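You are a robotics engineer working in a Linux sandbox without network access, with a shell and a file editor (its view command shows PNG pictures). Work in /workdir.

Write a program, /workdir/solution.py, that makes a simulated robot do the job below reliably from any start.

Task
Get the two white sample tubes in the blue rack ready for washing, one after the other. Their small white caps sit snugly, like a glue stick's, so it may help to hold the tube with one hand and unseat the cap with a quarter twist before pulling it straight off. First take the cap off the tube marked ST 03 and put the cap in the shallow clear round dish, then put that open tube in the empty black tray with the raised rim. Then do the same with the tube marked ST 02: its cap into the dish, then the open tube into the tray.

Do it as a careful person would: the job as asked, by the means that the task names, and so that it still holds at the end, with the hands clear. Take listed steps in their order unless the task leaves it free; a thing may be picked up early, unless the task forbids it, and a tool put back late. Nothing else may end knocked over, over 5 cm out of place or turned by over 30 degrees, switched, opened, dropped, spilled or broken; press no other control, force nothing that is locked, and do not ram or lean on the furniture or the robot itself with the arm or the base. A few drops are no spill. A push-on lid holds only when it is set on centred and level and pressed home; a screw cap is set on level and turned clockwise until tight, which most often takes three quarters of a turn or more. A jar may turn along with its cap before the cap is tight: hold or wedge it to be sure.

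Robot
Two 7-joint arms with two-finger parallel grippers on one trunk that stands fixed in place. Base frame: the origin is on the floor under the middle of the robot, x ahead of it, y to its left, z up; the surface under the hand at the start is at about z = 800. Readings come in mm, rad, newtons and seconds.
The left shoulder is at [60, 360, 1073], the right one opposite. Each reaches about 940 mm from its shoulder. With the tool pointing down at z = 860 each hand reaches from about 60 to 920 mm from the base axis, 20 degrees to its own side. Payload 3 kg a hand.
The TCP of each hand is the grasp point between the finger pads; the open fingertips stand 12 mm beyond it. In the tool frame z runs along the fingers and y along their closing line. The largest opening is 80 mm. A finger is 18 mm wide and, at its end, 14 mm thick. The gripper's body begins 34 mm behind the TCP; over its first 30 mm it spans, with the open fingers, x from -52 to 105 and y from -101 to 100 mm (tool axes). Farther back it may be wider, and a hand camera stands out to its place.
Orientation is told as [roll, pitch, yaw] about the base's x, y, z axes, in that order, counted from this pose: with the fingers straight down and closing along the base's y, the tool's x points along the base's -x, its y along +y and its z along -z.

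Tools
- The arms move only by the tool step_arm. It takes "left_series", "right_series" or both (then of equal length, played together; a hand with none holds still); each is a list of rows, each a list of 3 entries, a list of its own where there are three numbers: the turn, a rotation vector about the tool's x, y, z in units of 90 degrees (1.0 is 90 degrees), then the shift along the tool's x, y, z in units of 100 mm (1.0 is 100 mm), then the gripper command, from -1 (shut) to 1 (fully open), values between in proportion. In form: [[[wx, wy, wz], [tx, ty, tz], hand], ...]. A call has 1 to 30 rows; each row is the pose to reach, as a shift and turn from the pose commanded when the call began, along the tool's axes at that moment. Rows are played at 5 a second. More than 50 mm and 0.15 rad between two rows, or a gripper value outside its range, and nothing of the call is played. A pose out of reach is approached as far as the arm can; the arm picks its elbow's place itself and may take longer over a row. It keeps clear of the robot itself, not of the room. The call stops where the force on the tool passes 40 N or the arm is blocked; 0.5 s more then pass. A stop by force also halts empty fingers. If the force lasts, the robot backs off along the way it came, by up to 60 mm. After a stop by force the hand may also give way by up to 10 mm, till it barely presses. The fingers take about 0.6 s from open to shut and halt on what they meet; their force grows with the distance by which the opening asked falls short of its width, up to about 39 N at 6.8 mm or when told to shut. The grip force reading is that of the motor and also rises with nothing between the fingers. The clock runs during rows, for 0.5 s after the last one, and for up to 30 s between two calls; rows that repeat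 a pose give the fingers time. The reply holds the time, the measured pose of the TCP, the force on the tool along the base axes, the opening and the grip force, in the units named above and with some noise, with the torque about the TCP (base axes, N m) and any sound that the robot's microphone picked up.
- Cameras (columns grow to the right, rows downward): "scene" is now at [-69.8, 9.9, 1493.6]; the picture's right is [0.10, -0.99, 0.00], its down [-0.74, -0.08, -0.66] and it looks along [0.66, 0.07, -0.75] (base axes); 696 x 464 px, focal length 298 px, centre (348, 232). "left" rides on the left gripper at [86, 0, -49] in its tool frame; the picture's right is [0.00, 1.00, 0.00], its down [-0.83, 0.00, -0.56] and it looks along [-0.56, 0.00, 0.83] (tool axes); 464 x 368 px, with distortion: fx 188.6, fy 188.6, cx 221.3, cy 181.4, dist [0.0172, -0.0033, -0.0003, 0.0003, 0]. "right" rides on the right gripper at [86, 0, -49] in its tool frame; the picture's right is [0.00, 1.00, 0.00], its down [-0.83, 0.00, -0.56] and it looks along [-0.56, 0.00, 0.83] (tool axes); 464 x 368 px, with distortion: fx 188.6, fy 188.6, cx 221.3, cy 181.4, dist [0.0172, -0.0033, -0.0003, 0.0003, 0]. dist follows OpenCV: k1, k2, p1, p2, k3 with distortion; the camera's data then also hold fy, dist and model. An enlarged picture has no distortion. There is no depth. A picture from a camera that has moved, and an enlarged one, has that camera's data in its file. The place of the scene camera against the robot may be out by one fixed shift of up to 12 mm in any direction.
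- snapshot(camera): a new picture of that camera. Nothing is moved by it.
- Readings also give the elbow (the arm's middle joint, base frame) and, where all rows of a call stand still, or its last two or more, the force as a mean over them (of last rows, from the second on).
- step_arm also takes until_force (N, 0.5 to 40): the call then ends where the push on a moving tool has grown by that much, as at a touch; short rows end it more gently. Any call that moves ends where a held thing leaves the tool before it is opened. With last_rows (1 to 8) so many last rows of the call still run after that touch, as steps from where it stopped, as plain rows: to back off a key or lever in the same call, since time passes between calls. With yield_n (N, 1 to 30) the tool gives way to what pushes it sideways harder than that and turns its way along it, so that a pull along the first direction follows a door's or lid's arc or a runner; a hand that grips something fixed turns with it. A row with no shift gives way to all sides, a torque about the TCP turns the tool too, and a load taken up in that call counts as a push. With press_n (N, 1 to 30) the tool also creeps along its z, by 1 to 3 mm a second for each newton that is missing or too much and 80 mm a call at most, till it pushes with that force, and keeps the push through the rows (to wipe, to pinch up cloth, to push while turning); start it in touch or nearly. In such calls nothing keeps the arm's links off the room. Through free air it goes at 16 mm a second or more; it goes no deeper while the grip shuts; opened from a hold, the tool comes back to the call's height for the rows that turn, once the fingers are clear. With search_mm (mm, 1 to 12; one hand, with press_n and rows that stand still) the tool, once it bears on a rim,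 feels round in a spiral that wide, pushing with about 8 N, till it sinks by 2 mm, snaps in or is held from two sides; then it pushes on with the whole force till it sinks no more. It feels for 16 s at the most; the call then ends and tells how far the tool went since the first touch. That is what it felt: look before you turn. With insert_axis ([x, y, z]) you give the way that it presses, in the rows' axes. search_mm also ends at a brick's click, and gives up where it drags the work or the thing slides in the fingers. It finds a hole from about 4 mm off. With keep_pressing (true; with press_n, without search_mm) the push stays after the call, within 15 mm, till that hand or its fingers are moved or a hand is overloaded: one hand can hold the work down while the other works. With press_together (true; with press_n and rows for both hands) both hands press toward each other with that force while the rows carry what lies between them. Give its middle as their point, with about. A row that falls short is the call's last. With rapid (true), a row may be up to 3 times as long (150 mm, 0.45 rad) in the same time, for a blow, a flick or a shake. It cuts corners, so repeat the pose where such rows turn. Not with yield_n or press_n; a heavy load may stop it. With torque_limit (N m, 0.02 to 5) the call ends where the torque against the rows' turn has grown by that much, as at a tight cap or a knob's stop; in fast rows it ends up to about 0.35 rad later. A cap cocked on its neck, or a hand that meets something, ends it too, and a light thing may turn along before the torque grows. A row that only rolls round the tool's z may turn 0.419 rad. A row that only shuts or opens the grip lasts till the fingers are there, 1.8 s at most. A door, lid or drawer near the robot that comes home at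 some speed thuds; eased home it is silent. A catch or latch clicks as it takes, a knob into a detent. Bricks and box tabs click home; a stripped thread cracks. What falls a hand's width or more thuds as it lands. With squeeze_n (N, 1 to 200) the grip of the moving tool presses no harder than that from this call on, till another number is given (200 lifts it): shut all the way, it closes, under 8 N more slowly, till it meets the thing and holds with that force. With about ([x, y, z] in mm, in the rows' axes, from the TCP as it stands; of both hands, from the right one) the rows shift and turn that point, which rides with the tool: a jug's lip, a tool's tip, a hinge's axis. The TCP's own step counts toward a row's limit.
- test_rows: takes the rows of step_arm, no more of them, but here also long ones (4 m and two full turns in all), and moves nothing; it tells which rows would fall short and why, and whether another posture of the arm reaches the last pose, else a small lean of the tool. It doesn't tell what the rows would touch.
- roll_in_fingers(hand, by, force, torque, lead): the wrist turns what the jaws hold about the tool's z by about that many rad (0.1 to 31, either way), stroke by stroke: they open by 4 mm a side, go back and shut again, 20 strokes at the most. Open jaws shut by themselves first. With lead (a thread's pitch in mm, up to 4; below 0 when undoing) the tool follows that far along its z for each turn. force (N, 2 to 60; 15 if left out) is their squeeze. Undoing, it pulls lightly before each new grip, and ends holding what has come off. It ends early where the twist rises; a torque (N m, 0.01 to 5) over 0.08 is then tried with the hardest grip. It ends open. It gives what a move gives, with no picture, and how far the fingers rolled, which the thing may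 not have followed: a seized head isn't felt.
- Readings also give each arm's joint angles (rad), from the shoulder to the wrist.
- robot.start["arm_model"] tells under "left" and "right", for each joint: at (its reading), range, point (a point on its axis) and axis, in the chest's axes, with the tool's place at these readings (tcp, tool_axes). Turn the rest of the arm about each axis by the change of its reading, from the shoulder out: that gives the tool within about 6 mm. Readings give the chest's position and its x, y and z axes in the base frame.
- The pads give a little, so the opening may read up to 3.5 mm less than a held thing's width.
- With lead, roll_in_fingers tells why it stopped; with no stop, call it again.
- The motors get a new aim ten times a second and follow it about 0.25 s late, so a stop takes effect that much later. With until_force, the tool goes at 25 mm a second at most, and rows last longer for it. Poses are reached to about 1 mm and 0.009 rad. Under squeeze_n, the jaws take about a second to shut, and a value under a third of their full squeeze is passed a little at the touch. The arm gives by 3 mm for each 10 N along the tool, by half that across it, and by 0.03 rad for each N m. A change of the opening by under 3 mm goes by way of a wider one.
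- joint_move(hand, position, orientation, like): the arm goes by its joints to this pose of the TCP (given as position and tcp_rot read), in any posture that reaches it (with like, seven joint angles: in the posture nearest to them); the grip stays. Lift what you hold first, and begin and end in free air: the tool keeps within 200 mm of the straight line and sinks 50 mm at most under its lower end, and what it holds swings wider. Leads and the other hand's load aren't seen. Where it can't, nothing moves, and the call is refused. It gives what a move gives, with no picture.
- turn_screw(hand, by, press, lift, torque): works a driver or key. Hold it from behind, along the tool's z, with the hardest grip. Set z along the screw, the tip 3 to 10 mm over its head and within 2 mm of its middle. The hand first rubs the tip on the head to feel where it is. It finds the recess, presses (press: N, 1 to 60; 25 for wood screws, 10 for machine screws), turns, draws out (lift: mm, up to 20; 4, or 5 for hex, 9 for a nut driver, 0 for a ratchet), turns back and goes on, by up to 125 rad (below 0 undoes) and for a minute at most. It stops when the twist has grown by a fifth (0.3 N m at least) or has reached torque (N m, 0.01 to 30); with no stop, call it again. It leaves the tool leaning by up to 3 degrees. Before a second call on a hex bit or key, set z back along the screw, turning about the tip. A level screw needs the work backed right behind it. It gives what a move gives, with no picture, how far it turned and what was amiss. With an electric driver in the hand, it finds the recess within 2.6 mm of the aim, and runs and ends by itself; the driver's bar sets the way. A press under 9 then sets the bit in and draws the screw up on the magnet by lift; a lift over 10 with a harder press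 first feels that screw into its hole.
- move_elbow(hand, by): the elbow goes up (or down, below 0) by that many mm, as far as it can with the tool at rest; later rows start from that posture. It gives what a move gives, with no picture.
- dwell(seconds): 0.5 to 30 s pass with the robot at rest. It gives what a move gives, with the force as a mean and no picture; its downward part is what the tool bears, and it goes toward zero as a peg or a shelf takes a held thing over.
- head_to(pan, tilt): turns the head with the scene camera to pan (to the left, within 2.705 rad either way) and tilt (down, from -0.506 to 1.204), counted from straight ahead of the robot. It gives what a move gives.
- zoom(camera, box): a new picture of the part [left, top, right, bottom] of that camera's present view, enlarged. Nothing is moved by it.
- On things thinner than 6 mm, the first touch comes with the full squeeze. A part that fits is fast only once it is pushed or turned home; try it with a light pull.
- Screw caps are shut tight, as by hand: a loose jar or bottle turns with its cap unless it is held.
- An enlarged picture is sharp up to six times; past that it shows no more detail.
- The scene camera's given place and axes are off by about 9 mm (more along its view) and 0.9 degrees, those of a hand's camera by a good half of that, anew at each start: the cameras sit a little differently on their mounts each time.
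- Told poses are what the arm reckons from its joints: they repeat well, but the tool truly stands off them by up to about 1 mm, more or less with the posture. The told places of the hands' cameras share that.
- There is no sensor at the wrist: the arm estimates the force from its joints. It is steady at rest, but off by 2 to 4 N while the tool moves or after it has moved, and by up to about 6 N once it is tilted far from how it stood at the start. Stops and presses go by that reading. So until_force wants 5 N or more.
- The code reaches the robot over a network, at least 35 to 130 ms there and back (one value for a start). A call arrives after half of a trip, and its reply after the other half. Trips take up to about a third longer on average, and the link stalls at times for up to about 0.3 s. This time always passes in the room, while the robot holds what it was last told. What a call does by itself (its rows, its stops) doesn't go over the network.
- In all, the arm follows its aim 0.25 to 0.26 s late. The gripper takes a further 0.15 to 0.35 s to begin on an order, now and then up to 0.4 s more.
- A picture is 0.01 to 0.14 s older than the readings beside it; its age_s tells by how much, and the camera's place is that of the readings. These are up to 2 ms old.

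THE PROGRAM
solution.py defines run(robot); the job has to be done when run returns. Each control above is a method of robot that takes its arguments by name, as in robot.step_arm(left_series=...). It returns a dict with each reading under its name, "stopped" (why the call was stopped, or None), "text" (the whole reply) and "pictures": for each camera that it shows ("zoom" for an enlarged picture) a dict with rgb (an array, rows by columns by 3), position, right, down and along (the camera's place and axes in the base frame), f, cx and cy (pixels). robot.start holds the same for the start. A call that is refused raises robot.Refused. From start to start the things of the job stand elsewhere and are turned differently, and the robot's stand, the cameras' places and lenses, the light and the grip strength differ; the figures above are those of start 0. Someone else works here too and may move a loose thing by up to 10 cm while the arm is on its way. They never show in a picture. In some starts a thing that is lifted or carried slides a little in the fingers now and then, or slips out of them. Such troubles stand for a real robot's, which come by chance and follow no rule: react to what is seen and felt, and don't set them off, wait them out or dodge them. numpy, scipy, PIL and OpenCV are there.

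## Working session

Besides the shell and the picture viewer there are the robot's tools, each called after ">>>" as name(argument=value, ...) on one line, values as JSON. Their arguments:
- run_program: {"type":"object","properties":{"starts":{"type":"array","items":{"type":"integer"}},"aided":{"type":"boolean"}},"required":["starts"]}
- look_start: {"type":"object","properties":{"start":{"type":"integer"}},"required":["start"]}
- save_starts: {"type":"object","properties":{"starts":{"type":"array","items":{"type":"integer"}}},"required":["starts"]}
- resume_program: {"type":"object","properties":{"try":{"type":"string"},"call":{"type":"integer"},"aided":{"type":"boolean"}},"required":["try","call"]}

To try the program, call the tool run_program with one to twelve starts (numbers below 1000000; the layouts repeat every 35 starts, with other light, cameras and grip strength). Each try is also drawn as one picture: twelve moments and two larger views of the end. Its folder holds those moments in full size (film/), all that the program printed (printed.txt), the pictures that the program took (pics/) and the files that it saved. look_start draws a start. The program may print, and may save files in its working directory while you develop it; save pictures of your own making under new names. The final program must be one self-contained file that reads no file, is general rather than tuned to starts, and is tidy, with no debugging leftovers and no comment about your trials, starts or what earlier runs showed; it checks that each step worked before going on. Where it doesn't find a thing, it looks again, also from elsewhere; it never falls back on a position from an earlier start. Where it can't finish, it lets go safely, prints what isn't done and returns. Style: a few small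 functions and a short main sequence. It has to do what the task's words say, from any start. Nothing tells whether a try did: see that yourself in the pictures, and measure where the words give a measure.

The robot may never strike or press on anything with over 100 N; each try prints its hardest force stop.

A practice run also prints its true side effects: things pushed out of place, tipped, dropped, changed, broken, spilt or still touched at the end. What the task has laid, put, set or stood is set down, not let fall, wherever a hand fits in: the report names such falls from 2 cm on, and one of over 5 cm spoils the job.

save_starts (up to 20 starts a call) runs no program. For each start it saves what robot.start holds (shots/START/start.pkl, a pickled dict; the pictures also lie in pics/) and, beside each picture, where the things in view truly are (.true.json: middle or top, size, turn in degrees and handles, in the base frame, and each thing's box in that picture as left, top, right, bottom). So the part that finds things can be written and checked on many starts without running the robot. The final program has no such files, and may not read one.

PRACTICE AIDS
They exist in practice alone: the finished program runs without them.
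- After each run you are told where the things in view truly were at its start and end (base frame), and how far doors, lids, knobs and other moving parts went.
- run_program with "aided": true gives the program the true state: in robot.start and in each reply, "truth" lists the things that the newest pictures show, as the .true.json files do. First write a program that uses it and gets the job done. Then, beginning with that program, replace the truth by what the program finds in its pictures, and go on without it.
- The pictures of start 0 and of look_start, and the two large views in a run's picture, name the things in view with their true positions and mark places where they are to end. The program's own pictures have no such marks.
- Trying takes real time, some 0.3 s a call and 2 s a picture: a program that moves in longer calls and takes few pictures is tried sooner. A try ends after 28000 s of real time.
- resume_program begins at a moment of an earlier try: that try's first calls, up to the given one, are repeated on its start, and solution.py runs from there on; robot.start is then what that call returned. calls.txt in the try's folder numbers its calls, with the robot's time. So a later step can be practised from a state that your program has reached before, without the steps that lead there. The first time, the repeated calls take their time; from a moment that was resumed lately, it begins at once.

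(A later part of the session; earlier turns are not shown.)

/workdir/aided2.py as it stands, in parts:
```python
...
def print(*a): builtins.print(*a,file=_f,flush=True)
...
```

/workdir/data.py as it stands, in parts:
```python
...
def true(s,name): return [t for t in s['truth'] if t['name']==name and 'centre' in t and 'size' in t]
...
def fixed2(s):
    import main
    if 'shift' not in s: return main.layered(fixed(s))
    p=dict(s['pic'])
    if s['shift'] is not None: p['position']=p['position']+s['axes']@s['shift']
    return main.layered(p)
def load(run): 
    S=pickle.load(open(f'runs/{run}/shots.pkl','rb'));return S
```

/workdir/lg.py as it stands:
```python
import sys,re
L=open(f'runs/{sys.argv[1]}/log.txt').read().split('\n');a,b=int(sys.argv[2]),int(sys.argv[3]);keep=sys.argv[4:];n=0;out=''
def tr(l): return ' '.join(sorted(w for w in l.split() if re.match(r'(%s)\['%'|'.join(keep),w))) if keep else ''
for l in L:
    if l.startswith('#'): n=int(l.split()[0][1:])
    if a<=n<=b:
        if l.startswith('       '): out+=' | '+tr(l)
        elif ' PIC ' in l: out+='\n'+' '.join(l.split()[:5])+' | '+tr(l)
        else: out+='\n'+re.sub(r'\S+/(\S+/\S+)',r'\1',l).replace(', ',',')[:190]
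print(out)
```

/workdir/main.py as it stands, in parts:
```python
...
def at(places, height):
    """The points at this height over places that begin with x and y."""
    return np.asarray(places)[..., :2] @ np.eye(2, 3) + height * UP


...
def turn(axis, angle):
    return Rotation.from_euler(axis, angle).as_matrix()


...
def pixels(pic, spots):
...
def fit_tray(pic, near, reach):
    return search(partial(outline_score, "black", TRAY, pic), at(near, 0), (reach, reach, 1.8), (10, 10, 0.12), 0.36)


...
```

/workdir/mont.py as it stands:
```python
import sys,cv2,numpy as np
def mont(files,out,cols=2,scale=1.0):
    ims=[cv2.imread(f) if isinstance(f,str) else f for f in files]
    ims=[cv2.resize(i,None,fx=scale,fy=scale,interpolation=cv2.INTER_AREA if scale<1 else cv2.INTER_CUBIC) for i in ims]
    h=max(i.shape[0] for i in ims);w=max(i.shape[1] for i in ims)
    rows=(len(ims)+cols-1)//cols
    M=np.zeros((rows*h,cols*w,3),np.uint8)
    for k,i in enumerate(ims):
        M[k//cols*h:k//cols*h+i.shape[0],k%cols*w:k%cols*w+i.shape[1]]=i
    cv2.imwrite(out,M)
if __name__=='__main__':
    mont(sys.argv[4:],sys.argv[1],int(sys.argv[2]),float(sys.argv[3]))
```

>>> run_program(starts=[71,74,75,78,79,80,81,82], aided=true)

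```text
start 71: the program ran to its end; ended at 296 s after 248 calls; force stops 0; side effects: none; picture: runs/030_start71/film.png
truly, at the start (base frame, mm): sample tube middle [734.0, -164.0, 903.0], turned -105.0 degrees; petri dish middle [629.0, -284.0, 807.0], turned 114.0 degrees; black tube tray top [509.0, 359.0, 802.0], turned -111.0 degrees; sample tube middle [734.0, -98.0, 903.0], turned -80.0 degrees; tube cap middle [734.0, -164.0, 995.0], turned -105.0 degrees; tube cap middle [734.0, -98.0, 995.0], turned -80.0 degrees; black tube tray middle [509.0, 359.0, 812.0], turned -111.0 degrees
truly, at the end (base frame, mm): sample tube middle [521.0, 389.0, 817.0], turned 70.0 degrees; petri dish middle [629.0, -284.0, 807.0], turned 113.0 degrees; black tube tray top [509.0, 359.0, 802.0], turned -111.0 degrees; sample tube middle [497.0, 329.0, 817.0], turned 67.0 degrees; black tube tray middle [509.0, 359.0, 812.0], turned -111.0 degrees; tube cap middle [619.0, -281.0, 812.0], turned -136.0 degrees
truly, parts that move: tester power switch turns from 0 (shut) to 18 (open) degrees: -0 at the start, -0 to -0 on the way, -0 at the end; green test button slides from 0 (shut) to 4 (open) mm: -0 at the start, -0 to -0 on the way, -0 at the end; vent valve turns from 0 (shut) to 90 (open) degrees: 0 at the start, 0 to 0 on the way, 0 at the end; tester lid turns from 0 (shut) to 100 (open) degrees: -0 at the start, -0 to -0 on the way, -0 at the end

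start 74: the program ran to its end; ended at 276 s after 235 calls; force stops 0; side effects: none; picture: runs/030_start74/film.png
truly, at the start (base frame, mm): sample tube middle [634.0, -164.0, 903.0], turned -105.0 degrees; petri dish middle [363.0, -413.0, 807.0], turned -27.0 degrees; black tube tray top [391.0, 301.0, 802.0], turned 7.0 degrees; sample tube middle [634.0, -98.0, 903.0], turned -80.0 degrees; tube cap middle [634.0, -164.0, 995.0], turned -105.0 degrees; tube cap middle [634.0, -98.0, 995.0], turned -80.0 degrees; crust crumb middle [619.0, 287.0, 804.0], turned -37.0 degrees; blue tube rack middle [630.0, -65.0, 819.0], turned -90.0 degrees; crust crumb middle [684.0, 298.0, 804.0], turned 28.0 degrees
truly, at the end (base frame, mm): sample tube middle [354.0, 295.0, 817.0], turned 9.0 degrees; petri dish middle [363.0, -413.0, 807.0], turned -27.0 degrees; black tube tray top [391.0, 301.0, 802.0], turned 7.0 degrees; sample tube middle [425.0, 304.0, 817.0], turned 4.0 degrees; black tube tray middle [391.0, 301.0, 812.0], turned 7.0 degrees; tube cap middle [379.0, -411.0, 812.0], turned -90.0 degrees; crust crumb middle [654.0, 371.0, 804.0], turned 0.0 degrees; crust crumb middle [619.0, 287.0, 804.0], turned -37.0 degrees; crust crumb middle [657.0, 415.0, 804.0], turned -38.0 degrees; crust crumb middle [605.0, 259.0, 804.0], turned -71.0 degrees; tube cap middle [351.0, -410.0, 812.0], turned -135.0 degrees; crust crumb middle [684.0, 298.0, 804.0], turned 28.0 degrees; crust crumb middle [664.0, 262.0, 803.0], turned 82.0 degrees
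truly, parts that move: tester power switch turns from 0 (shut) to 18 (open) degrees: -0 at the start, -0 to -0 on the way, -0 at the end; green test button slides from 0 (shut) to 4 (open) mm: -0 at the start, -0 to -0 on the way, -0 at the end; tester lid turns from 0 (shut) to 100 (open) degrees: -0 at the start, -0 to -0 on the way, -0 at the end; vent valve turns from 0 (shut) to 90 (open) degrees: 0 at the start, 0 to 0 on the way, 0 at the end

start 75: the program ran to its end; ended at 223 s after 200 calls; force stops 0; side effects: none; picture: runs/030_start75/film.png
truly, at the start (base frame, mm): sample tube middle [684.0, -214.0, 903.0], turned -105.0 degrees; petri dish middle [693.0, -343.0, 807.0], turned -116.0 degrees; black tube tray top [498.0, -14.0, 802.0], turned 9.0 degrees; sample tube middle [684.0, -148.0, 903.0], turned -80.0 degrees; tube cap middle [684.0, -214.0, 995.0], turned -105.0 degrees; tube cap middle [684.0, -148.0, 995.0], turned -80.0 degrees; black tube tray middle [498.0, -14.0, 812.0], turned 9.0 degrees
truly, at the end (base frame, mm): sample tube middle [659.0, -226.0, 905.0], turned -93.0 degrees; petri dish middle [693.0, -343.0, 807.0], turned -117.0 degrees; black tube tray top [498.0, -14.0, 802.0], turned 9.0 degrees; sample tube middle [689.0, -151.0, 903.0], turned -79.0 degrees; tube cap middle [689.0, -151.0, 995.0], turned -79.0 degrees
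truly, parts that move: tester power switch turns from 0 (shut) to 18 (open) degrees: -0 at the start, -0 to -0 on the way, -0 at the end; green test button slides from 0 (shut) to 4 (open) mm: -0 at the start, -0 to -0 on the way, -0 at the end; tester lid turns from 0 (shut) to 100 (open) degrees: -0 at the start, -0 to -0 on the way, -0 at the end; vent valve turns from 0 (shut) to 90 (open) degrees: 0 at the start, 0 to 0 on the way, 0 at the end
Stopped: the tube is not where it was seen. Not done: put ST 03 in the tray; take the cap off ST 02; put the cap of ST 02 in the dish; put ST 02 in the tray

start 78: the program ran to its end; ended at 250 s after 219 calls; force stops 0; side effects: none; picture: runs/030_start78/film.png
truly, at the start (base frame, mm): sample tube middle [684.0, -164.0, 903.0], turned -105.0 degrees; petri dish middle [508.0, -202.0, 807.0], turned 52.0 degrees; black tube tray top [480.0, 293.0, 802.0], turned -153.0 degrees; sample tube middle [684.0, -98.0, 903.0], turned -80.0 degrees; tube cap middle [684.0, -164.0, 995.0], turned -105.0 degrees; tube cap middle [684.0, -98.0, 995.0], turned -80.0 degrees; crust crumb middle [669.0, 287.0, 804.0], turned -37.0 degrees; crust crumb middle [734.0, 298.0, 804.0], turned 28.0 degrees; black tube tray middle [480.0, 293.0, 812.0], turned -153.0 degrees; blue tube rack middle [680.0, -65.0, 819.0], turned -90.0 degrees
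truly, at the end (base frame, mm): sample tube middle [454.0, 279.0, 817.0], turned 27.0 degrees; petri dish middle [508.0, -202.0, 807.0], turned 52.0 degrees; black tube tray top [480.0, 293.0, 802.0], turned -153.0 degrees; sample tube middle [510.0, 309.0, 817.0], turned 24.0 degrees; black tube tray middle [480.0, 293.0, 812.0], turned -153.0 degrees; crust crumb middle [669.0, 287.0, 804.0], turned -37.0 degrees; crust crumb middle [655.0, 259.0, 804.0], turned -71.0 degrees; crust crumb middle [704.0, 371.0, 804.0], turned 0.0 degrees; crust crumb middle [707.0, 415.0, 804.0], turned -38.0 degrees
truly, parts that move: tester power switch turns from 0 (shut) to 18 (open) degrees: -0 at the start, -0 to -0 on the way, -0 at the end; green test button slides from 0 (shut) to 4 (open) mm: -0 at the start, -0 to -0 on the way, -0 at the end; vent valve turns from 0 (shut) to 90 (open) degrees: 0 at the start, 0 to 0 on the way, 0 at the end; tester lid turns from 0 (shut) to 100 (open) degrees: -0 at the start, -0 to -0 on the way, -0 at the end

start 79: the program ran to its end; ended at 420 s after 307 calls; force stops 0; side effects: none; picture: runs/030_start79/film.png
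truly, at the start (base frame, mm): sample tube middle [634.0, -164.0, 903.0], turned -105.0 degrees; petri dish middle [599.0, -325.0, 807.0], turned 36.0 degrees; black tube tray top [418.0, 160.0, 802.0], turned -94.0 degrees; sample tube middle [634.0, -98.0, 903.0], turned -80.0 degrees; tube cap middle [634.0, -164.0, 995.0], turned -105.0 degrees; tube cap middle [634.0, -98.0, 995.0], turned -80.0 degrees; black tube tray middle [418.0, 160.0, 812.0], turned -94.0 degrees; crust crumb middle [619.0, 287.0, 804.0], turned -37.0 degrees; crust crumb middle [684.0, 298.0, 804.0], turned 28.0 degrees; tester power switch middle [836.0, -303.0, 891.0], turned to -0.0 degrees (shut 0.0, open 18.0); blue tube rack middle [630.0, -65.0, 819.0], turned -90.0 degrees
truly, at the end (base frame, mm): sample tube middle [422.0, 193.0, 817.0], turned -103.0 degrees; petri dish middle [599.0, -324.0, 807.0], turned 37.0 degrees; black tube tray top [418.0, 160.0, 802.0], turned -94.0 degrees; sample tube middle [470.0, 388.0, 814.0], turned 2.0 degrees; tube cap middle [588.0, -321.0, 813.0], turned -134.0 degrees; tube cap middle [615.0, -319.0, 813.0], turned -90.0 degrees; crust crumb middle [684.0, 298.0, 804.0], turned 28.0 degrees; black tube tray middle [418.0, 160.0, 812.0], turned -94.0 degrees
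truly, parts that move: tester power switch turns from 0 (shut) to 18 (open) degrees: -0 at the start, -0 to -0 on the way, -0 at the end; green test button slides from 0 (shut) to 4 (open) mm: -0 at the start, -0 to -0 on the way, -0 at the end; tester lid turns from 0 (shut) to 100 (open) degrees: -0 at the start, -0 to -0 on the way, -0 at the end; vent valve turns from 0 (shut) to 90 (open) degrees: 0 at the start, 0 to 0 on the way, 0 at the end
Stopped: the tray is not where it was seen. Not done: put ST 02 in the tray

start 80: the program ran to its end; ended at 248 s after 220 calls; force stops 0; side effects: none; picture: runs/030_start80/film.png
truly, at the start (base frame, mm): sample tube middle [684.0, -164.0, 903.0], turned -105.0 degrees; petri dish middle [532.0, -330.0, 807.0], turned -17.0 degrees; black tube tray top [479.0, 39.0, 802.0], turned -32.0 degrees; sample tube middle [684.0, -98.0, 903.0], turned -80.0 degrees; tube cap middle [684.0, -164.0, 995.0], turned -105.0 degrees; tube cap middle [684.0, -98.0, 995.0], turned -80.0 degrees; black tube tray middle [479.0, 39.0, 812.0], turned -32.0 degrees; crust crumb middle [669.0, 287.0, 804.0], turned -37.0 degrees; blue tube rack middle [680.0, -65.0, 819.0], turned -90.0 degrees; grey rock core middle [695.0, -501.0, 809.0], turned -90.0 degrees
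truly, at the end (base frame, mm): sample tube middle [450.0, 54.0, 817.0], turned -31.0 degrees; petri dish middle [533.0, -333.0, 807.0], turned -16.0 degrees; black tube tray top [479.0, 39.0, 802.0], turned -32.0 degrees; sample tube middle [508.0, 20.0, 817.0], turned -34.0 degrees; tube cap middle [523.0, -330.0, 812.0], turned -138.0 degrees; tube cap middle [549.0, -334.0, 812.0], turned -94.0 degrees
truly, parts that move: tester power switch turns from 0 (shut) to 18 (open) degrees: -0 at the start, -0 to -0 on the way, -0 at the end; green test button slides from 0 (shut) to 4 (open) mm: -0 at the start, -0 to -0 on the way, -0 at the end; tester lid turns from 0 (shut) to 100 (open) degrees: -0 at the start, -0 to -0 on the way, -0 at the end; vent valve turns from 0 (shut) to 90 (open) degrees: 0 at the start, 0 to 0 on the way, 0 at the end

start 81: the program ran to its end; ended at 267 s after 220 calls; force stops 0; side effects: none; picture: runs/030_start81/film.png
truly, at the start (base frame, mm): sample tube middle [634.0, -164.0, 903.0], turned -105.0 degrees; petri dish middle [383.0, -350.0, 807.0], turned 143.0 degrees; black tube tray top [430.0, 315.0, 802.0], turned 88.0 degrees; sample tube middle [634.0, -98.0, 903.0], turned -80.0 degrees; tube cap middle [634.0, -164.0, 995.0], turned -105.0 degrees; tube cap middle [634.0, -98.0, 995.0], turned -80.0 degrees; crust crumb middle [605.0, 259.0, 804.0], turned -71.0 degrees; crust crumb middle [619.0, 287.0, 804.0], turned -37.0 degrees; crust crumb middle [684.0, 298.0, 804.0], turned 28.0 degrees; crust crumb middle [654.0, 371.0, 804.0], turned 0.0 degrees; tester power switch middle [836.0, -303.0, 891.0], turned to -0.0 degrees (shut 0.0, open 18.0); crust crumb middle [657.0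, 415.0, 804.0], turned -38.0 degrees; black tube tray middle [430.0, 315.0, 812.0], turned 88.0 degrees; flat pebble middle [829.0, 340.0, 808.0], turned -107.0 degrees; green test button middle [838.0, -460.0, 890.0], slid to -0.0 (shut 0.0, open 4.0); grey rock core middle [645.0, -501.0, 809.0], turned -90.0 degrees
truly, at the end (base frame, mm): sample tube middle [431.0, 343.0, 817.0], turned -93.0 degrees; petri dish middle [383.0, -350.0, 807.0], turned 143.0 degrees; black tube tray top [430.0, 315.0, 802.0], turned 88.0 degrees; sample tube middle [432.0, 281.0, 817.0], turned -92.0 degrees; black tube tray middle [430.0, 315.0, 812.0], turned 88.0 degrees; tube cap middle [392.0, -347.0, 812.0], turned -86.0 degrees; tube cap middle [370.0, -348.0, 812.0], turned -137.0 degrees
truly, parts that move: tester power switch turns from 0 (shut) to 18 (open) degrees: -0 at the start, -0 to -0 on the way, -0 at the end; green test button slides from 0 (shut) to 4 (open) mm: -0 at the start, -0 to -0 on the way, -0 at the end; tester lid turns from 0 (shut) to 100 (open) degrees: -0 at the start, -0 to -0 on the way, -0 at the end; vent valve turns from 0 (shut) to 90 (open) degrees: 0 at the start, 0 to 0 on the way, 0 at the end

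start 82: the program ran to its end; ended at 325 s after 271 calls; force stops 0; side effects: none; picture: runs/030_start82/film.png
truly, at the start (base frame, mm): sample tube middle [634.0, -164.0, 903.0], turned -105.0 degrees; petri dish middle [507.0, -497.0, 807.0], turned -37.0 degrees; black tube tray top [418.0, 238.0, 802.0], turned 97.0 degrees; sample tube middle [634.0, -98.0, 903.0], turned -80.0 degrees; tube cap middle [634.0, -164.0, 995.0], turned -105.0 degrees; tube cap middle [634.0, -98.0, 995.0], turned -80.0 degrees; crust crumb middle [619.0, 287.0, 804.0], turned -37.0 degrees; crust crumb middle [684.0, 298.0, 804.0], turned 28.0 degrees; black tube tray middle [418.0, 238.0, 812.0], turned 97.0 degrees
truly, at the end (base frame, mm): sample tube middle [414.0, 272.0, 817.0], turned -83.0 degrees; petri dish middle [506.0, -494.0, 807.0], turned -37.0 degrees; black tube tray top [418.0, 238.0, 802.0], turned 97.0 degrees; sample tube middle [472.0, 392.0, 826.0], turned -3.0 degrees; black tube tray middle [418.0, 238.0, 812.0], turned 97.0 degrees; tube cap middle [495.0, -491.0, 812.0], turned -135.0 degrees; tube cap middle [520.0, -489.0, 812.0], turned -88.0 degrees
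truly, parts that move: tester power switch turns from 0 (shut) to 18 (open) degrees: -0 at the start, -0 to -0 on the way, -0 at the end; green test button slides from 0 (shut) to 4 (open) mm: -0 at the start, -0 to -0 on the way, -0 at the end; vent valve turns from 0 (shut) to 90 (open) degrees: 0 at the start, 0 to 0 on the way, 0 at the end; tester lid turns from 0 (shut) to 100 (open) degrees: -0 at the start, -0 to -0 on the way, -0 at the end; bench scale tare button slides from 0 (shut) to 2 (open) mm: -0 at the start, -0 to -0 on the way, -0 at the end
Stopped: the tray is not where it was seen. Not done: put ST 02 in the tray
```

```bash
cd /workdir && python sm.py 030 | grep -v reseat_tube | cut -c1-230
```

```text
== 030_start71 g 37.5  tubes [-32, 0]z817 [32, 0]z817 caps r10z812t0 r15z812t0 moved rack5 dish0 tray0  
      #23 TROUBLE injected dish [-57.5   1.8   0. ]
      #54 TROUBLE injected rack [ 15.5 -63.2  -0.2]
      #62 TROUBLE the tube is not where it was seen
      #118 TROUBLE injected tray [-52.2 -35.3   0.1]
      #139 TROUBLE the tray is not where it was seen
      #157 TROUBLE injected rack [  2.3 -76.4  -0.1]
      #165 TROUBLE the tube is not where it was seen
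== 030_start74 g 40.9  tubes [-37, -1]z817 [34, -1]z817 caps r16z812t0 r12z812t0 moved rack6 dish0 tray0  
      #23 TROUBLE injected dish [-74.9  18.5   0. ]
      #54 TROUBLE injected rack [-57.2   5.1   0.1]
      #104 TROUBLE injected tray [-19.3 -45.1  -0.1]
      #127 TROUBLE the tray is not where it was seen
      #201 TROUBLE injected rack [-29.7  64.3   0.1]
      #204 TROUBLE the rack is not where it was seen
== 030_start75 g 22.1  tubes [126, -235]z905 [167, -165]z903 caps r192z995t0 r13z813t0 moved rack5 dish0 tray0 dwells 4 Stopped: the tube is not where it was seen. Not done: put ST 03 in the tray; take the cap off ST 02; put the c
      #23 TROUBLE injected dish [ 79.2 -43.1   0. ]
      #54 TROUBLE injected rack [34.8 89.6 -0. ]
      #57 TROUBLE the rack is not where it was seen
      #128 TROUBLE injected tray [ 17.1 -39.    0.1]
      #140 TROUBLE the tube is not where it was seen
      #148 TROUBLE injected rack [64.6 -1.7  0.1]
      #151 TROUBLE the rack is not where it was seen
      #164 TROUBLE the tube is not where it was seen
      #180 TROUBLE the tube is not where it was seen
      #196 TROUBLE the tube is not where it was seen
== 030_start78 g 38.0  tubes [30, 1]z817 [-34, -1]z817 caps r13z812t0 r14z812t0 moved rack4 dish0 tray0  
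      #23 TROUBLE injected dish [57.7 31.2  0. ]
      #54 TROUBLE injected rack [-33.8 -71.2   0.3]
      #104 TROUBLE injected tray [-5.3 60.5 -0.1]
      #125 TROUBLE the tray is not where it was seen
      #195 TROUBLE injected rack [-77.2  32.8   0.1]
== 030_start79 g 39.6  tubes [-33, 2]z817 [-231, 36]z814 caps r11z813t0 r17z813t0 moved rack5 dish1 tray0  Stopped: the tray is not where it was seen. Not done: put ST 02 in the tray
      #23 TROUBLE injected dish [-56.6 -38.1   0. ]
      #54 TROUBLE injected rack [-15.9  46.4   0.2]
      #103 TROUBLE injected tray [67.5 34.8 -0. ]
      #121 130.4 left put_tube/take_tube/leave_rack  [446.3, -14.0, 1058.9] F [1.0, 2.3, 1.1] w 18.0 0.1 q[0.9,-0.1,0.0,2.5,-1.6,0.8,-1.0]  heard:thud
      #122 131.6 left over_tray/swing_over/jump joint_move [451.7, -5.0, 1059.1] F [0.4, 3.1, 1.7] w 0.0 28.7 q[0.9,-0.1,-0.0,2.4,-1.5,0.8,-1.1] STOP stopped (left hand): the held thing left the tool; the c
      #122 TROUBLE stopped (left hand): the held thing left the tool; the commanded pose is now the measured one
      #154 TROUBLE the tray is not where it was seen
      #159 192.9 left over_tray/swing_over/jump joint_move [435.7, 176.0, 1076.3] F [-1.6, 1.1, -1.4] w 0.0 28.4 q[0.7,-0.4,-0.2,2.5,-0.1,1.1,-2.4] STOP stopped (left hand): the held thing left the tool; th
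      #159 TROUBLE stopped (left hand): the held thing left the tool; the commanded pose is now the measured one
      #164 TROUBLE injected rack [-19.4  64.4  -0. ]
      #272 TROUBLE the tray is not where it was seen
      #279 TROUBLE the tray is not where it was seen
      #286 TROUBLE the tray is not where it was seen
      #293 TROUBLE the tray is not where it was seen
      #300 TROUBLE the tray is not where it was seen
      #304 414.9 left finish/lower  [470.6, 400.5, 822.1] F [-2.4, 1.2, 0.3] w 16.8 40.5 q[-0.1,0.2,-0.0,2.7,0.0,0.3,-1.6] STOP stopped in row 11 (left hand): the force on the tool changed by as much as was
== 030_start80 g 44.9  tubes [-33, -3]z817 [35, -1]z817 caps r10z812t0 r16z812t0 moved rack7 dish3 tray0  
      #23 TROUBLE injected dish [72.6 64.5  0. ]
      #54 TROUBLE injected rack [24.6 34.3 -0.2]
      #105 TROUBLE injected tray [-63.8 -53.7   0.1]
      #126 TROUBLE the tray is not where it was seen
      #196 TROUBLE injected rack [-13.8  42.1   0. ]
== 030_start81 g 34.9  tubes [28, 0]z817 [-34, -3]z817 caps r9z812t0 r13z812t0 moved rack2 dish0 tray0  
      #23 TROUBLE injected dish [-57.8 -51.8   0. ]
      #54 TROUBLE injected rack [-64.7 -14.7  -0. ]
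      #102 TROUBLE injected tray [-24.4  56.6  -0.2]
      #123 TROUBLE the tray is not where it was seen
      #194 TROUBLE injected rack [29.4 34.5 -0. ]
== 030_start82 g 35.1  tubes [34, 0]z817 [146, -72]z826 caps r11z812t0 r15z812t0 moved rack4 dish3 tray0  Stopped: the tray is not where it was seen. Not done: put ST 02 in the tray
      #33 TROUBLE injected dish [77.3  7.3  0. ]
      #64 TROUBLE injected rack [  6.9 -45.7  -0.1]
      #114 TROUBLE injected tray [11.  66.3 -0.2]
      #135 TROUBLE the tray is not where it was seen
      #207 TROUBLE injected rack [ 7.2 46.4  0. ]
      #227 244.2 left put_tube/lay_tube/lower  [476.4, 209.9, 833.5] F [0.4, -0.8, 0.5] w 16.9 35.1 q[0.4,0.2,-0.0,2.6,0.1,0.4,-2.7] STOP stopped in row 6 (left hand): the force on the tool changed by as mu
      #227 TROUBLE the left hand met something on its way down
      #237 259.8 left put_tube/lay_tube/lower  [477.4, 210.5, 833.8] F [1.4, 0.4, 0.9] w 16.9 35.2 q[0.4,0.2,-0.0,2.6,0.1,0.4,-2.7] STOP stopped in row 7 (left hand): the force on the tool changed by as muc
      #237 TROUBLE the left hand met something on its way down
      #247 275.2 left put_tube/lay_tube/lower  [477.6, 210.0, 833.9] F [1.2, 0.4, 1.3] w 16.9 35.1 q[0.4,0.2,-0.0,2.6,0.1,0.4,-2.8] STOP stopped in row 6 (left hand): the force on the tool changed by as muc
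      #247 TROUBLE the left hand met something on its way down
      #257 290.6 left put_tube/lay_tube/lower  [476.3, 210.5, 834.0] F [0.7, 0.0, 1.0] w 16.9 34.9 q[0.4,0.2,-0.0,2.6,0.1,0.4,-2.7] STOP stopped in row 6 (left hand): the force on the tool changed by as muc
      #257 TROUBLE the left hand met something on its way down
      #264 TROUBLE the tray is not where it was seen
      #268 320.3 left finish/lower  [468.9, 400.9, 836.6] F [-0.3, 0.1, -1.5] w 16.9 34.8 q[-0.1,0.1,-0.0,2.7,0.0,0.3,-1.6] STOP stopped in row 5 (left hand): the force on the tool changed by as much as was
```

```bash
cd /workdir && python lg.py 030_start75 72 96 tube cap rack | cut -c1-250 | sed 's/q\[[^]]*\]//; s/STOP stopped in row/STOP/; s/(left hand).*|/|/' ; python lg.py 030_start75 132 141 tube | cut -c1-200| sed 's/q\[[^]]*\]//'
```

```text
#72 58.0 right twist_off/fingers  [479.6,-399.8,1220.0] F [0.3,0.3,-0.2] w 50.0 0.1   | cap[684,-148,995]/-80/0 cap[684,-215,995]/-105/0 rack[680,-115,819]/-90/0 tube[684,-148,903]/-80/0 tube[684,-215,904]/-105/0
#73 59.9 right uncap/twist_off  [682.3,-264.1,1130.3] F [0.0,0.7,0.5] w 50.0 0.1   | cap[684,-148,995]/-80/0 cap[684,-215,995]/-105/0 rack[680,-115,819]/-90/0 tube[684,-148,903]/-80/0 tube[684,-215,904]/-105/0
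#74 61.2 right uncap/twist_off  [683.2,-213.9,1050.0] F [-0.5,0.3,0.2] w 50.0 0.0   | cap[684,-148,995]/-80/0 cap[684,-214,995]/-105/0 rack[680,-115,819]/-90/0 tube[684,-148,903]/-80/0 tube[684,-215,904]/-105/0
#75 62.9 right uncap/twist_off  [681.5,-214.8,988.4] F [0.0,0.1,0.2] w 50.0 0.0   | cap[684,-148,995]/-80/0 cap[684,-215,995]/-105/0 rack[680,-115,819]/-90/0 tube[684,-148,903]/-80/0 tube[684,-215,904]/-105/0
#76 64.8 right twist_off/fingers  [681.5,-215.0,988.6] F [0.2,-1.3,0.5] w 23.6 21.7   | cap[684,-148,995]/-80/0 cap[684,-213,995]/-105/1 rack[680,-115,819]/-90/0 tube[684,-148,903]/-80/0 tube[684,-215,904]/-105/1
#77 68.6 right uncap/twist_off  [681.8,-215.2,988.7] F [0.1,-3.0,3.6] w 22.4 22.2   | cap[680,-212,996]/-25/3 cap[685,-149,995]/-80/0 rack[681,-116,819]/-90/0 tube[684,-215,904]/-94/3 tube[685,-149,903]/-80/0
#78 71.1 right uncap/twist_off  [680.7,-216.2,998.5] F [0.7,-2.9,-15.8] w 22.3 22.0   | cap[679,-213,1005]/-25/4 cap[688,-150,995]/-79/0 rack[683,-117,819]/-89/0 tube[685,-216,914]/-95/4 tube[688,-150,903]/-79/0
#79 72.3 right uncap/twist_off  [680.4,-216.2,999.9] F [2.6,-3.4,-19.2] w 22.3 22.1   | cap[679,-213,1006]/-25/4 cap[688,-150,995]/-79/0 rack[684,-117,819]/-89/0 tube[685,-216,915]/-95/4 tube[688,-150,903]/-79/0
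#80 73.5 right uncap/twist_off  [680.8,-216.2,1002.0] F [1.1,-2.8,-20.1] w 22.3 22.2   | cap[679,-213,1009]/-25/5 cap[689,-150,995]/-79/0 rack[684,-118,819]/-89/0 tube[686,-216,917]/-94/5 tube[689,-150,903]/-79/0
#81 74.7 right uncap/twist_off  [680.7,-216.4,1004.8] F [1.6,-2.9,-20.6] w 22.3 22.1   | cap[679,-214,1011]/-25/5 cap[689,-150,995]/-79/0 rack[684,-118,819]/-88/0 tube[686,-216,920]/-94/5 tube[689,-150,903]/-79/0
#82 76.0 right uncap/twist_off  [680.5,-216.4,1007.3] F [1.4,-2.8,-22.5] w 22.1 22.3   | cap[679,-214,1014]/-25/5 cap[689,-151,995]/-79/0 rack[684,-118,819]/-88/0 tube[686,-216,922]/-94/5 tube[689,-151,903]/-79/0
#83 77.2 right uncap/twist_off  [680.3,-216.5,1010.0] F [2.3,-3.8,-22.1] w 22.1 22.0   | cap[679,-214,1016]/-25/5 cap[689,-151,995]/-79/0 rack[684,-118,819]/-88/0 tube[686,-216,925]/-94/5 tube[689,-151,903]/-79/0
#84 78.3 right uncap/twist_off  [679.9,-216.5,1012.7] F [0.7,-3.2,-19.9] w 22.4 22.2   | cap[679,-214,1016]/-24/5 cap[690,-151,995]/-79/0 rack[685,-118,819]/-88/0 tube[687,-216,925]/-94/5 tube[690,-151,903]/-79/0
#85 79.5 right uncap/twist_off  [680.0,-216.5,1014.2] F [0.2,-2.3,-22.8] w 22.3 22.1   | cap[679,-214,1017]/-24/6 cap[690,-151,995]/-79/0 rack[685,-118,819]/-88/0 tube[687,-216,926]/-94/5 tube[690,-151,903]/-79/0
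#86 80.7 right uncap/twist_off  [679.7,-216.9,1016.0] F [0.6,-3.3,-24.6] w 22.3 21.8   | cap[679,-214,1019]/-24/6 cap[690,-151,995]/-79/0 rack[685,-118,819]/-88/0 tube[687,-216,928]/-94/5 tube[690,-151,903]/-79/0
#87 81.8 right uncap/twist_off  [678.9,-216.9,1017.8] F [1.0,-2.6,-27.4] w 22.3 21.9   | cap[678,-215,1020]/-24/6 cap[691,-151,995]/-79/0 rack[686,-118,819]/-88/0 tube[687,-216,929]/-94/6 tube[691,-151,903]/-79/0
#88 83.0 right uncap/twist_off  [678.9,-216.7,1019.5] F [0.9,-3.2,-30.0] w 22.1 22.5   | cap[678,-214,1022]/-24/6 cap[691,-151,995]/-78/0 rack[686,-118,819]/-88/0 tube[687,-216,931]/-94/6 tube[691,-151,903]/-78/0
#89 84.1 right uncap/twist_off  [681.5,-215.3,1040.8] F [-0.3,-0.6,0.4] w 21.6 22.2   heard:pop | cap[680,-213,1043]/-23/10 cap[689,-151,995]/-79/0 rack[684,-118,819]/-89/0 tube[685,-215,912]/-93/3 tube[689,-151,903]/-79/0
#90 85.1 right twist_off/rise  [681.5,-215.1,1060.7] F [0.1,-0.3,0.5] w 21.6 22.2   | cap[681,-213,1062]/-23/10 cap[689,-151,995]/-79/0 rack[684,-118,819]/-89/0 tube[685,-215,912]/-93/3 tube[689,-151,903]/-79/0
#91 86.4 left uncap/reseat_tube  [679.2,-216.0,884.5] F [2.0,-0.9,0.9] w 19.6 22.0   | cap[680,-212,1062]/-23/10 cap[689,-151,995]/-79/0 rack[684,-118,819]/-89/0 tube[686,-216,904]/-93/3 tube[689,-151,903]/-79/0
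#92 87.8 left reseat_tube/fingers  [679.2,-215.8,883.6] F [1.6,-1.1,-0.1] w 50.5 0.1   | cap[680,-212,1062]/-23/10 cap[689,-151,995]/-79/0 rack[684,-118,819]/-89/0 tube[689,-151,903]/-79/0 tube[691,-233,905]/-96/9
#93 89.5 left park_left/leave_rack  [561.3,-215.4,897.0] F [2.7,-2.7,-4.1] w 50.5 0.1   | cap[680,-212,1062]/-23/10 cap[689,-151,995]/-79/0 rack[684,-118,819]/-89/0 tube[659,-226,905]/-93/19 tube[689,-151,903]/-79/0
#94 91.3 left park_left/leave_rack  [515.3,-75.1,1059.3] F [2.2,-1.5,-3.6] w 50.5 0.0   | cap[681,-213,1062]/-23/10 cap[689,-151,995]/-79/0 rack[684,-118,819]/-89/0 tube[659,-226,905]/-93/19 tube[689,-151,903]/-79/0
#95 94.1 left park_left/jump joint_move [469.7,400.5,1179.7] F [-1.6,-1.3,1.5] w 50.5 0.1   | cap[680,-212,1063]/-23/10 cap[689,-151,995]/-79/0 rack[684,-118,819]/-89/0 tube[659,-226,905]/-93/19 tube[689,-151,903]/-
#96 98.1 right put_cap/over_dish  [776.3,-406.1,1060.9] F [-0.1,0.2,-0.6] w 21.4 21.8   | cap[689,-151,995]/-79/0 cap[779,-406,1063]/-135/2 rack[684,-118,819]/-89/0 tube[659,-226,905]/-93/19 tube[689,-151,903]/-79/0

#132 PIC 37 scene face_rack/survey/overview | tube[659,-226,905]/-93/19 tube[689,-151,903]/-79/0
   FIT fit_rack [691.0,-140.5,-1.54] 0.05
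#133 148.2 left face_rack/jump joint_move [521.0,-80.6,1060.1] F [2.2,-2.0,-1.5] w 50.5 0.1   | tube[659,-226,905]/-93/19 tube[689,-151,903]/-79/0
#134 149.1 left face_rack/fingers  [520.8,-80.5,1060.0] F [2.0,-2.2,-1.2] w 50.5 0.0   | tube[659,-226,905]/-93/19 tube[689,-151,903]/-79/0
#135 PIC 38 left take_tube/find_tube/face_rack | tube[659,-226,905]/-93/19 tube[689,-151,903]/-79/0
   FIT fit_rack [680.5,-121.0,-1.55] 0.17
#136 151.0 left inspect/views_of  [604.5,-153.1,920.6] F [-0.6,-1.5,-2.6] w 50.5 0.1   | tube[659,-226,905]/-93/19 tube[689,-151,903]/-79/0
#137 PIC 39 left find_tube/inspect/views_of | tube[659,-226,905]/-93/19 tube[689,-151,903]/-79/0
#139 152.4 left inspect/views_of  [604.2,-237.5,919.0] F [1.0,-2.6,-2.3] w 50.5 0.1   | tube[659,-226,905]/-93/19 tube[689,-151,903]/-79/0
#140 PIC 40 left find_tube/inspect/views_of | tube[659,-226,905]/-93/19 tube[689,-151,903]/-79/0
   FIT fit_standing [709.71,-220.77,904.75] -0.25
   FIT fit_standing [709.71,-220.77,905.25] -0.28
TROUBLE the tube is not where it was seen
```

```bash
cd /workdir && python lg.py 030_start79 266 286 tube tray | cut -c1-250 | sed 's/q\[[^]]*\]//; s/STOP stopped in row/STOP/; s/(left hand).*|/|/' | grep -v park; echo; python lg.py 030_start82 216 227 tube tray | cut -c1-250 | sed 's/q\[[^]]*\]//; s/STOP stopped in row/STOP/; s/(left hand).*|/|/'; grep fit_held runs/030_*/log.txt | cut -c9-17,30- | tr '\n' ' '
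```

```text
#266 340.6 left grip_tube/fingers  [632.1,-101.4,913.3] F [1.5,1.9,1.2] w 17.0 39.6   | tray[418,160,812]/-94/0 tube[422,193,817]/-103/94 tube[636,-101,904]/-74/0
#267 343.2 left put_tube/take_tube  [632.3,-100.7,1060.1] F [2.6,3.3,-1.0] w 17.0 40.1   | tray[418,160,812]/-94/0 tube[422,193,817]/-103/94 tube[637,-100,1050]/-71/0
#268 345.0 left take_tube/leave_rack  [494.8,-100.8,1074.9] F [3.1,3.7,1.1] w 17.0 40.0   | tray[418,160,812]/-94/0 tube[422,193,817]/-103/94 tube[499,-100,1065]/-71/0
#269 346.6 left take_tube/leave_rack  [449.2,-15.0,1060.5] F [2.1,2.5,0.7] w 17.0 40.2   | tray[418,160,812]/-94/0 tube[422,193,817]/-103/94 tube[449,-15,1050]/-73/29
#270 349.6 left swing_over/jump joint_move [414.7,143.9,1059.6] F [-2.0,0.4,-1.3] w 16.8 39.9   | tray[418,160,812]/-94/0 tube[405,145,1054]/-94/87 tube[422,193,817]/-103/94
#271 351.4 left lay_tube/over_tray  [414.8,144.4,920.4] F [-2.1,1.4,0.2] w 16.8 40.1   | tray[418,160,812]/-94/0 tube[405,145,915]/-94/87 tube[422,193,817]/-103/94
#272 PIC 72 left lay_tube/over_tray/look_past_tube | tray[418,160,812]/-94/0 tube[405,146,915]/-94/87 tube[422,193,817]/-103/94
   FIT fit_tray [441.25,158.12,-0.1] 0.11
TROUBLE the tray is not where it was seen
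#275 356.6 right survey/overview head_to [479.7,-400.1,1220.2] F [-0.5,0.4,0.6] w 31.5 0.1   | tray[418,160,812]/-94/0 tube[422,193,817]/-103/94 tube[470,390,1174]/5/87
#276 PIC 73 scene put_tube/survey/overview | tray[418,160,812]/-94/0 tube[422,193,817]/-103/94 tube[470,390,1174]/5/87
   FIT fit_tray [390.0,146.88,-0.08] 0.14
#277 360.2 left swing_over/jump joint_move [414.9,144.1,1060.0] F [-2.2,1.4,-1.4] w 16.8 40.0   | tray[418,160,812]/-94/0 tube[405,145,1053]/-92/84 tube[422,193,817]/-103/94
#278 362.0 left lay_tube/over_tray  [415.5,145.8,919.9] F [-2.8,0.6,-1.1] w 16.8 40.0   | tray[418,160,812]/-94/0 tube[405,147,913]/-92/84 tube[422,193,817]/-103/94
#279 PIC 74 left lay_tube/over_tray/look_past_tube | tray[418,160,812]/-94/0 tube[405,147,913]/-92/84 tube[422,193,817]/-103/94
   FIT fit_tray [440.0,158.12,-0.1] 0.1
TROUBLE the tray is not where it was seen
#282 367.2 right survey/overview head_to [479.8,-400.0,1220.1] F [-1.1,0.8,0.5] w 31.5 0.1   | tray[418,160,812]/-94/0 tube[422,193,817]/-103/94 tube[470,390,1173]/7/84
#283 PIC 75 scene put_tube/survey/overview | tray[418,160,812]/-94/0 tube[422,193,817]/-103/94 tube[470,390,1173]/7/84
   FIT fit_tray [390.0,146.25,-0.09] 0.14
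#284 370.8 left swing_over/jump joint_move [414.5,143.6,1059.6] F [-2.8,1.6,0.4] w 16.8 39.4   | tray[418,160,812]/-94/0 tube[404,145,1053]/-92/84 tube[422,193,817]/-103/94
#285 372.6 left lay_tube/over_tray  [414.4,144.2,920.4] F [-2.2,1.5,-0.3] w 16.8 40.2   | tray[418,160,812]/-94/0 tube[404,145,914]/-92/84 tube[422,193,817]/-103/94
#286 PIC 76 left lay_tube/over_tray/look_past_tube | tray[418,160,812]/-94/0 tube[404,145,913]/-93/84 tube[422,193,817]/-103/94
   FIT fit_tray [441.88,158.12,-0.1] 0.09
TROUBLE the tray is not where it was seen


#217 227.0 left take_tube/grip_tube  [630.0,-104.6,913.1] F [-0.9,0.1,0.0] w 50.0 0.0   | tube[414,272,817]/-83/94 tube[635,-102,903]/-70/0
#218 228.9 left grip_tube/fingers  [630.2,-104.2,912.9] F [-0.3,0.4,0.0] w 16.9 35.1   | tube[414,272,817]/-83/94 tube[635,-104,904]/-69/1
#219 231.5 left put_tube/take_tube  [631.3,-104.1,1060.1] F [-0.1,0.2,-2.3] w 16.9 34.9   | tube[414,272,817]/-83/94 tube[636,-104,1051]/-69/1
#220 232.6 left take_tube/leave_rack  [565.9,-103.8,1074.6] F [0.1,0.4,-0.6] w 16.9 34.4   | tube[414,272,817]/-83/94 tube[570,-104,1065]/-69/1
#221 234.2 left take_tube/leave_rack  [521.8,33.1,1059.8] F [-0.7,0.0,-1.1] w 16.9 35.3   | tray[418,238,812]/97/0 tube[414,272,817]/-83/94 tube[521,33,1049]/-72/28
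#222 237.4 left swing_over/jump joint_move [476.2,246.5,1060.4] F [0.3,0.4,0.4] w 16.9 35.3   | tray[418,238,812]/97/0 tube[414,272,817]/-83/94 tube[467,245,1056]/-82/90
#223 239.1 left lay_tube/over_tray  [475.5,246.4,919.8] F [-0.2,-0.6,0.8] w 16.9 34.9   | tray[418,238,812]/97/0 tube[414,272,817]/-83/94 tube[466,245,915]/-82/90
#224 PIC 61 left lay_tube/over_tray/look_past_tube | tray[418,238,812]/97/0 tube[414,272,817]/-83/94 tube[466,245,915]/-82/90
   FIT fit_tray [462.5,241.88,0.11] 0.18
   FIT fit_held [-9.62,0.0,3.38] 0.6
#225 240.3 left put_tube/lay_tube  [476.1,209.8,883.0] F [-0.5,-0.2,-0.7] w 16.9 34.8   | tray[418,238,812]/97/0 tube[414,272,817]/-83/94 tube[466,209,879]/-85/93
#226 242.4 left lay_tube/lower  [474.9,210.7,844.0] F [0.6,-0.3,-0.5] w 16.9 34.5   | tray[418,238,812]/97/0 tube[414,272,817]/-83/94 tube[465,210,840]/-85/93
#227 244.2 left lay_tube/lower  [476.4,209.9,833.5] F [0.4,-0.8,0.5] w 16.9 35.1  STOP 6 | tray[418,238,812]/97/0 tube[414,272,817]/-83/94 tube[467,
TROUBLE the left hand met something on its way down
_start71/IT fit_held [-12.0, 0.0, 4.0] 0.52 _start71/IT fit_held [-8.25, 0.0, 3.75] 0.5 _start74/IT fit_held [-9.75, 0.0, 3.62] 0.6 _start74/IT fit_held [-9.75, 0.0, 3.75] 0.6 _start78/IT fit_held [-10.12, 0.0, 3.62] 0.6 _start78/IT fit_held [-10.25, 0.0, 4.0] 0.6 _start79/IT fit_held [-10.0, 0.0, 1.88] 0.6 _start80/IT fit_held [-15.75, 0.0, -2.38] 0.6 _start80/IT fit_held [-10.38, 0.0, 1.12] 0.6 _start81/IT fit_held [-10.0, 0.0, -0.62] 0.6 _start81/IT fit_held [-10.0, 0.0, 3.12] 0.6 _start82/IT fit_held [-9.75, 0.0, 2.38] 0.6 _start82/IT fit_held [-9.62, 0.0, 3.38] 0.6 _start82/IT fit_held [-10.0, 0.0, -3.12] 0.6 _start82/IT fit_held [-10.0, 0.0, -3.25] 0.6 _start82/IT fit_held [-10.0, 0.0, -4.12] 0.6 
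```

```bash
cd /workdir && cat > t23.py <<'E'
from data import *
from main import *
import sys
def draw(s,poses):
    p=fixed2(s);im=np.ascontiguousarray((255*(p['rgb'][...,::-1]/255.)**.7).astype(np.uint8))
    for pose,col in poses:
        c=at(pose,825)+np.array([[-1,-1,0],[-1,1,0],[1,1,0],[1,-1,0]])*[115,80,0]@turn('z',pose[2]).T
        for u,v in np.transpose(pixels(p,c)): cv2.circle(im,(int(u),int(v)),3,col,-1)
    return im
if __name__=='__main__':
    ims=[]
    for run,ids in(('030_start79',(73,72)),('030_start82',(62,61))):
        S=load(run)
        for i in ids:
            s=S[i];t=true(s,'black tube tray')[0];tp=np.r_[t['centre'][:2],np.radians(t['yaw']+90)]
            b,q=fit_tray(fixed2(s),tp,120);print(s['tag'],tp,b,q)
            ims.append(cv2.resize(draw(s,[(tp,(0,255,0)),(b,(0,0,255))]),(696,464)))
    mont(ims,'v/a.png',2,1)
E
python t23.py
```

```text
overview [ 4.18000000e+02  1.60000000e+02 -6.98131701e-02] [ 3.89875e+02  1.46250e+02 -8.25000e-02] 0.1441158
look_past_tube [ 4.18000000e+02  1.60000000e+02 -6.98131701e-02] [ 4.24875e+02  1.60000e+02 -6.75000e-02] 0.1519537
overview [418.        238.          3.2637657] [4.51125e+02 2.43000e+02 1.35000e-01] 0.49195743
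look_past_tube [418.        238.          3.2637657] [4.13000e+02 2.34875e+02 1.35000e-01] 0.21677887
```

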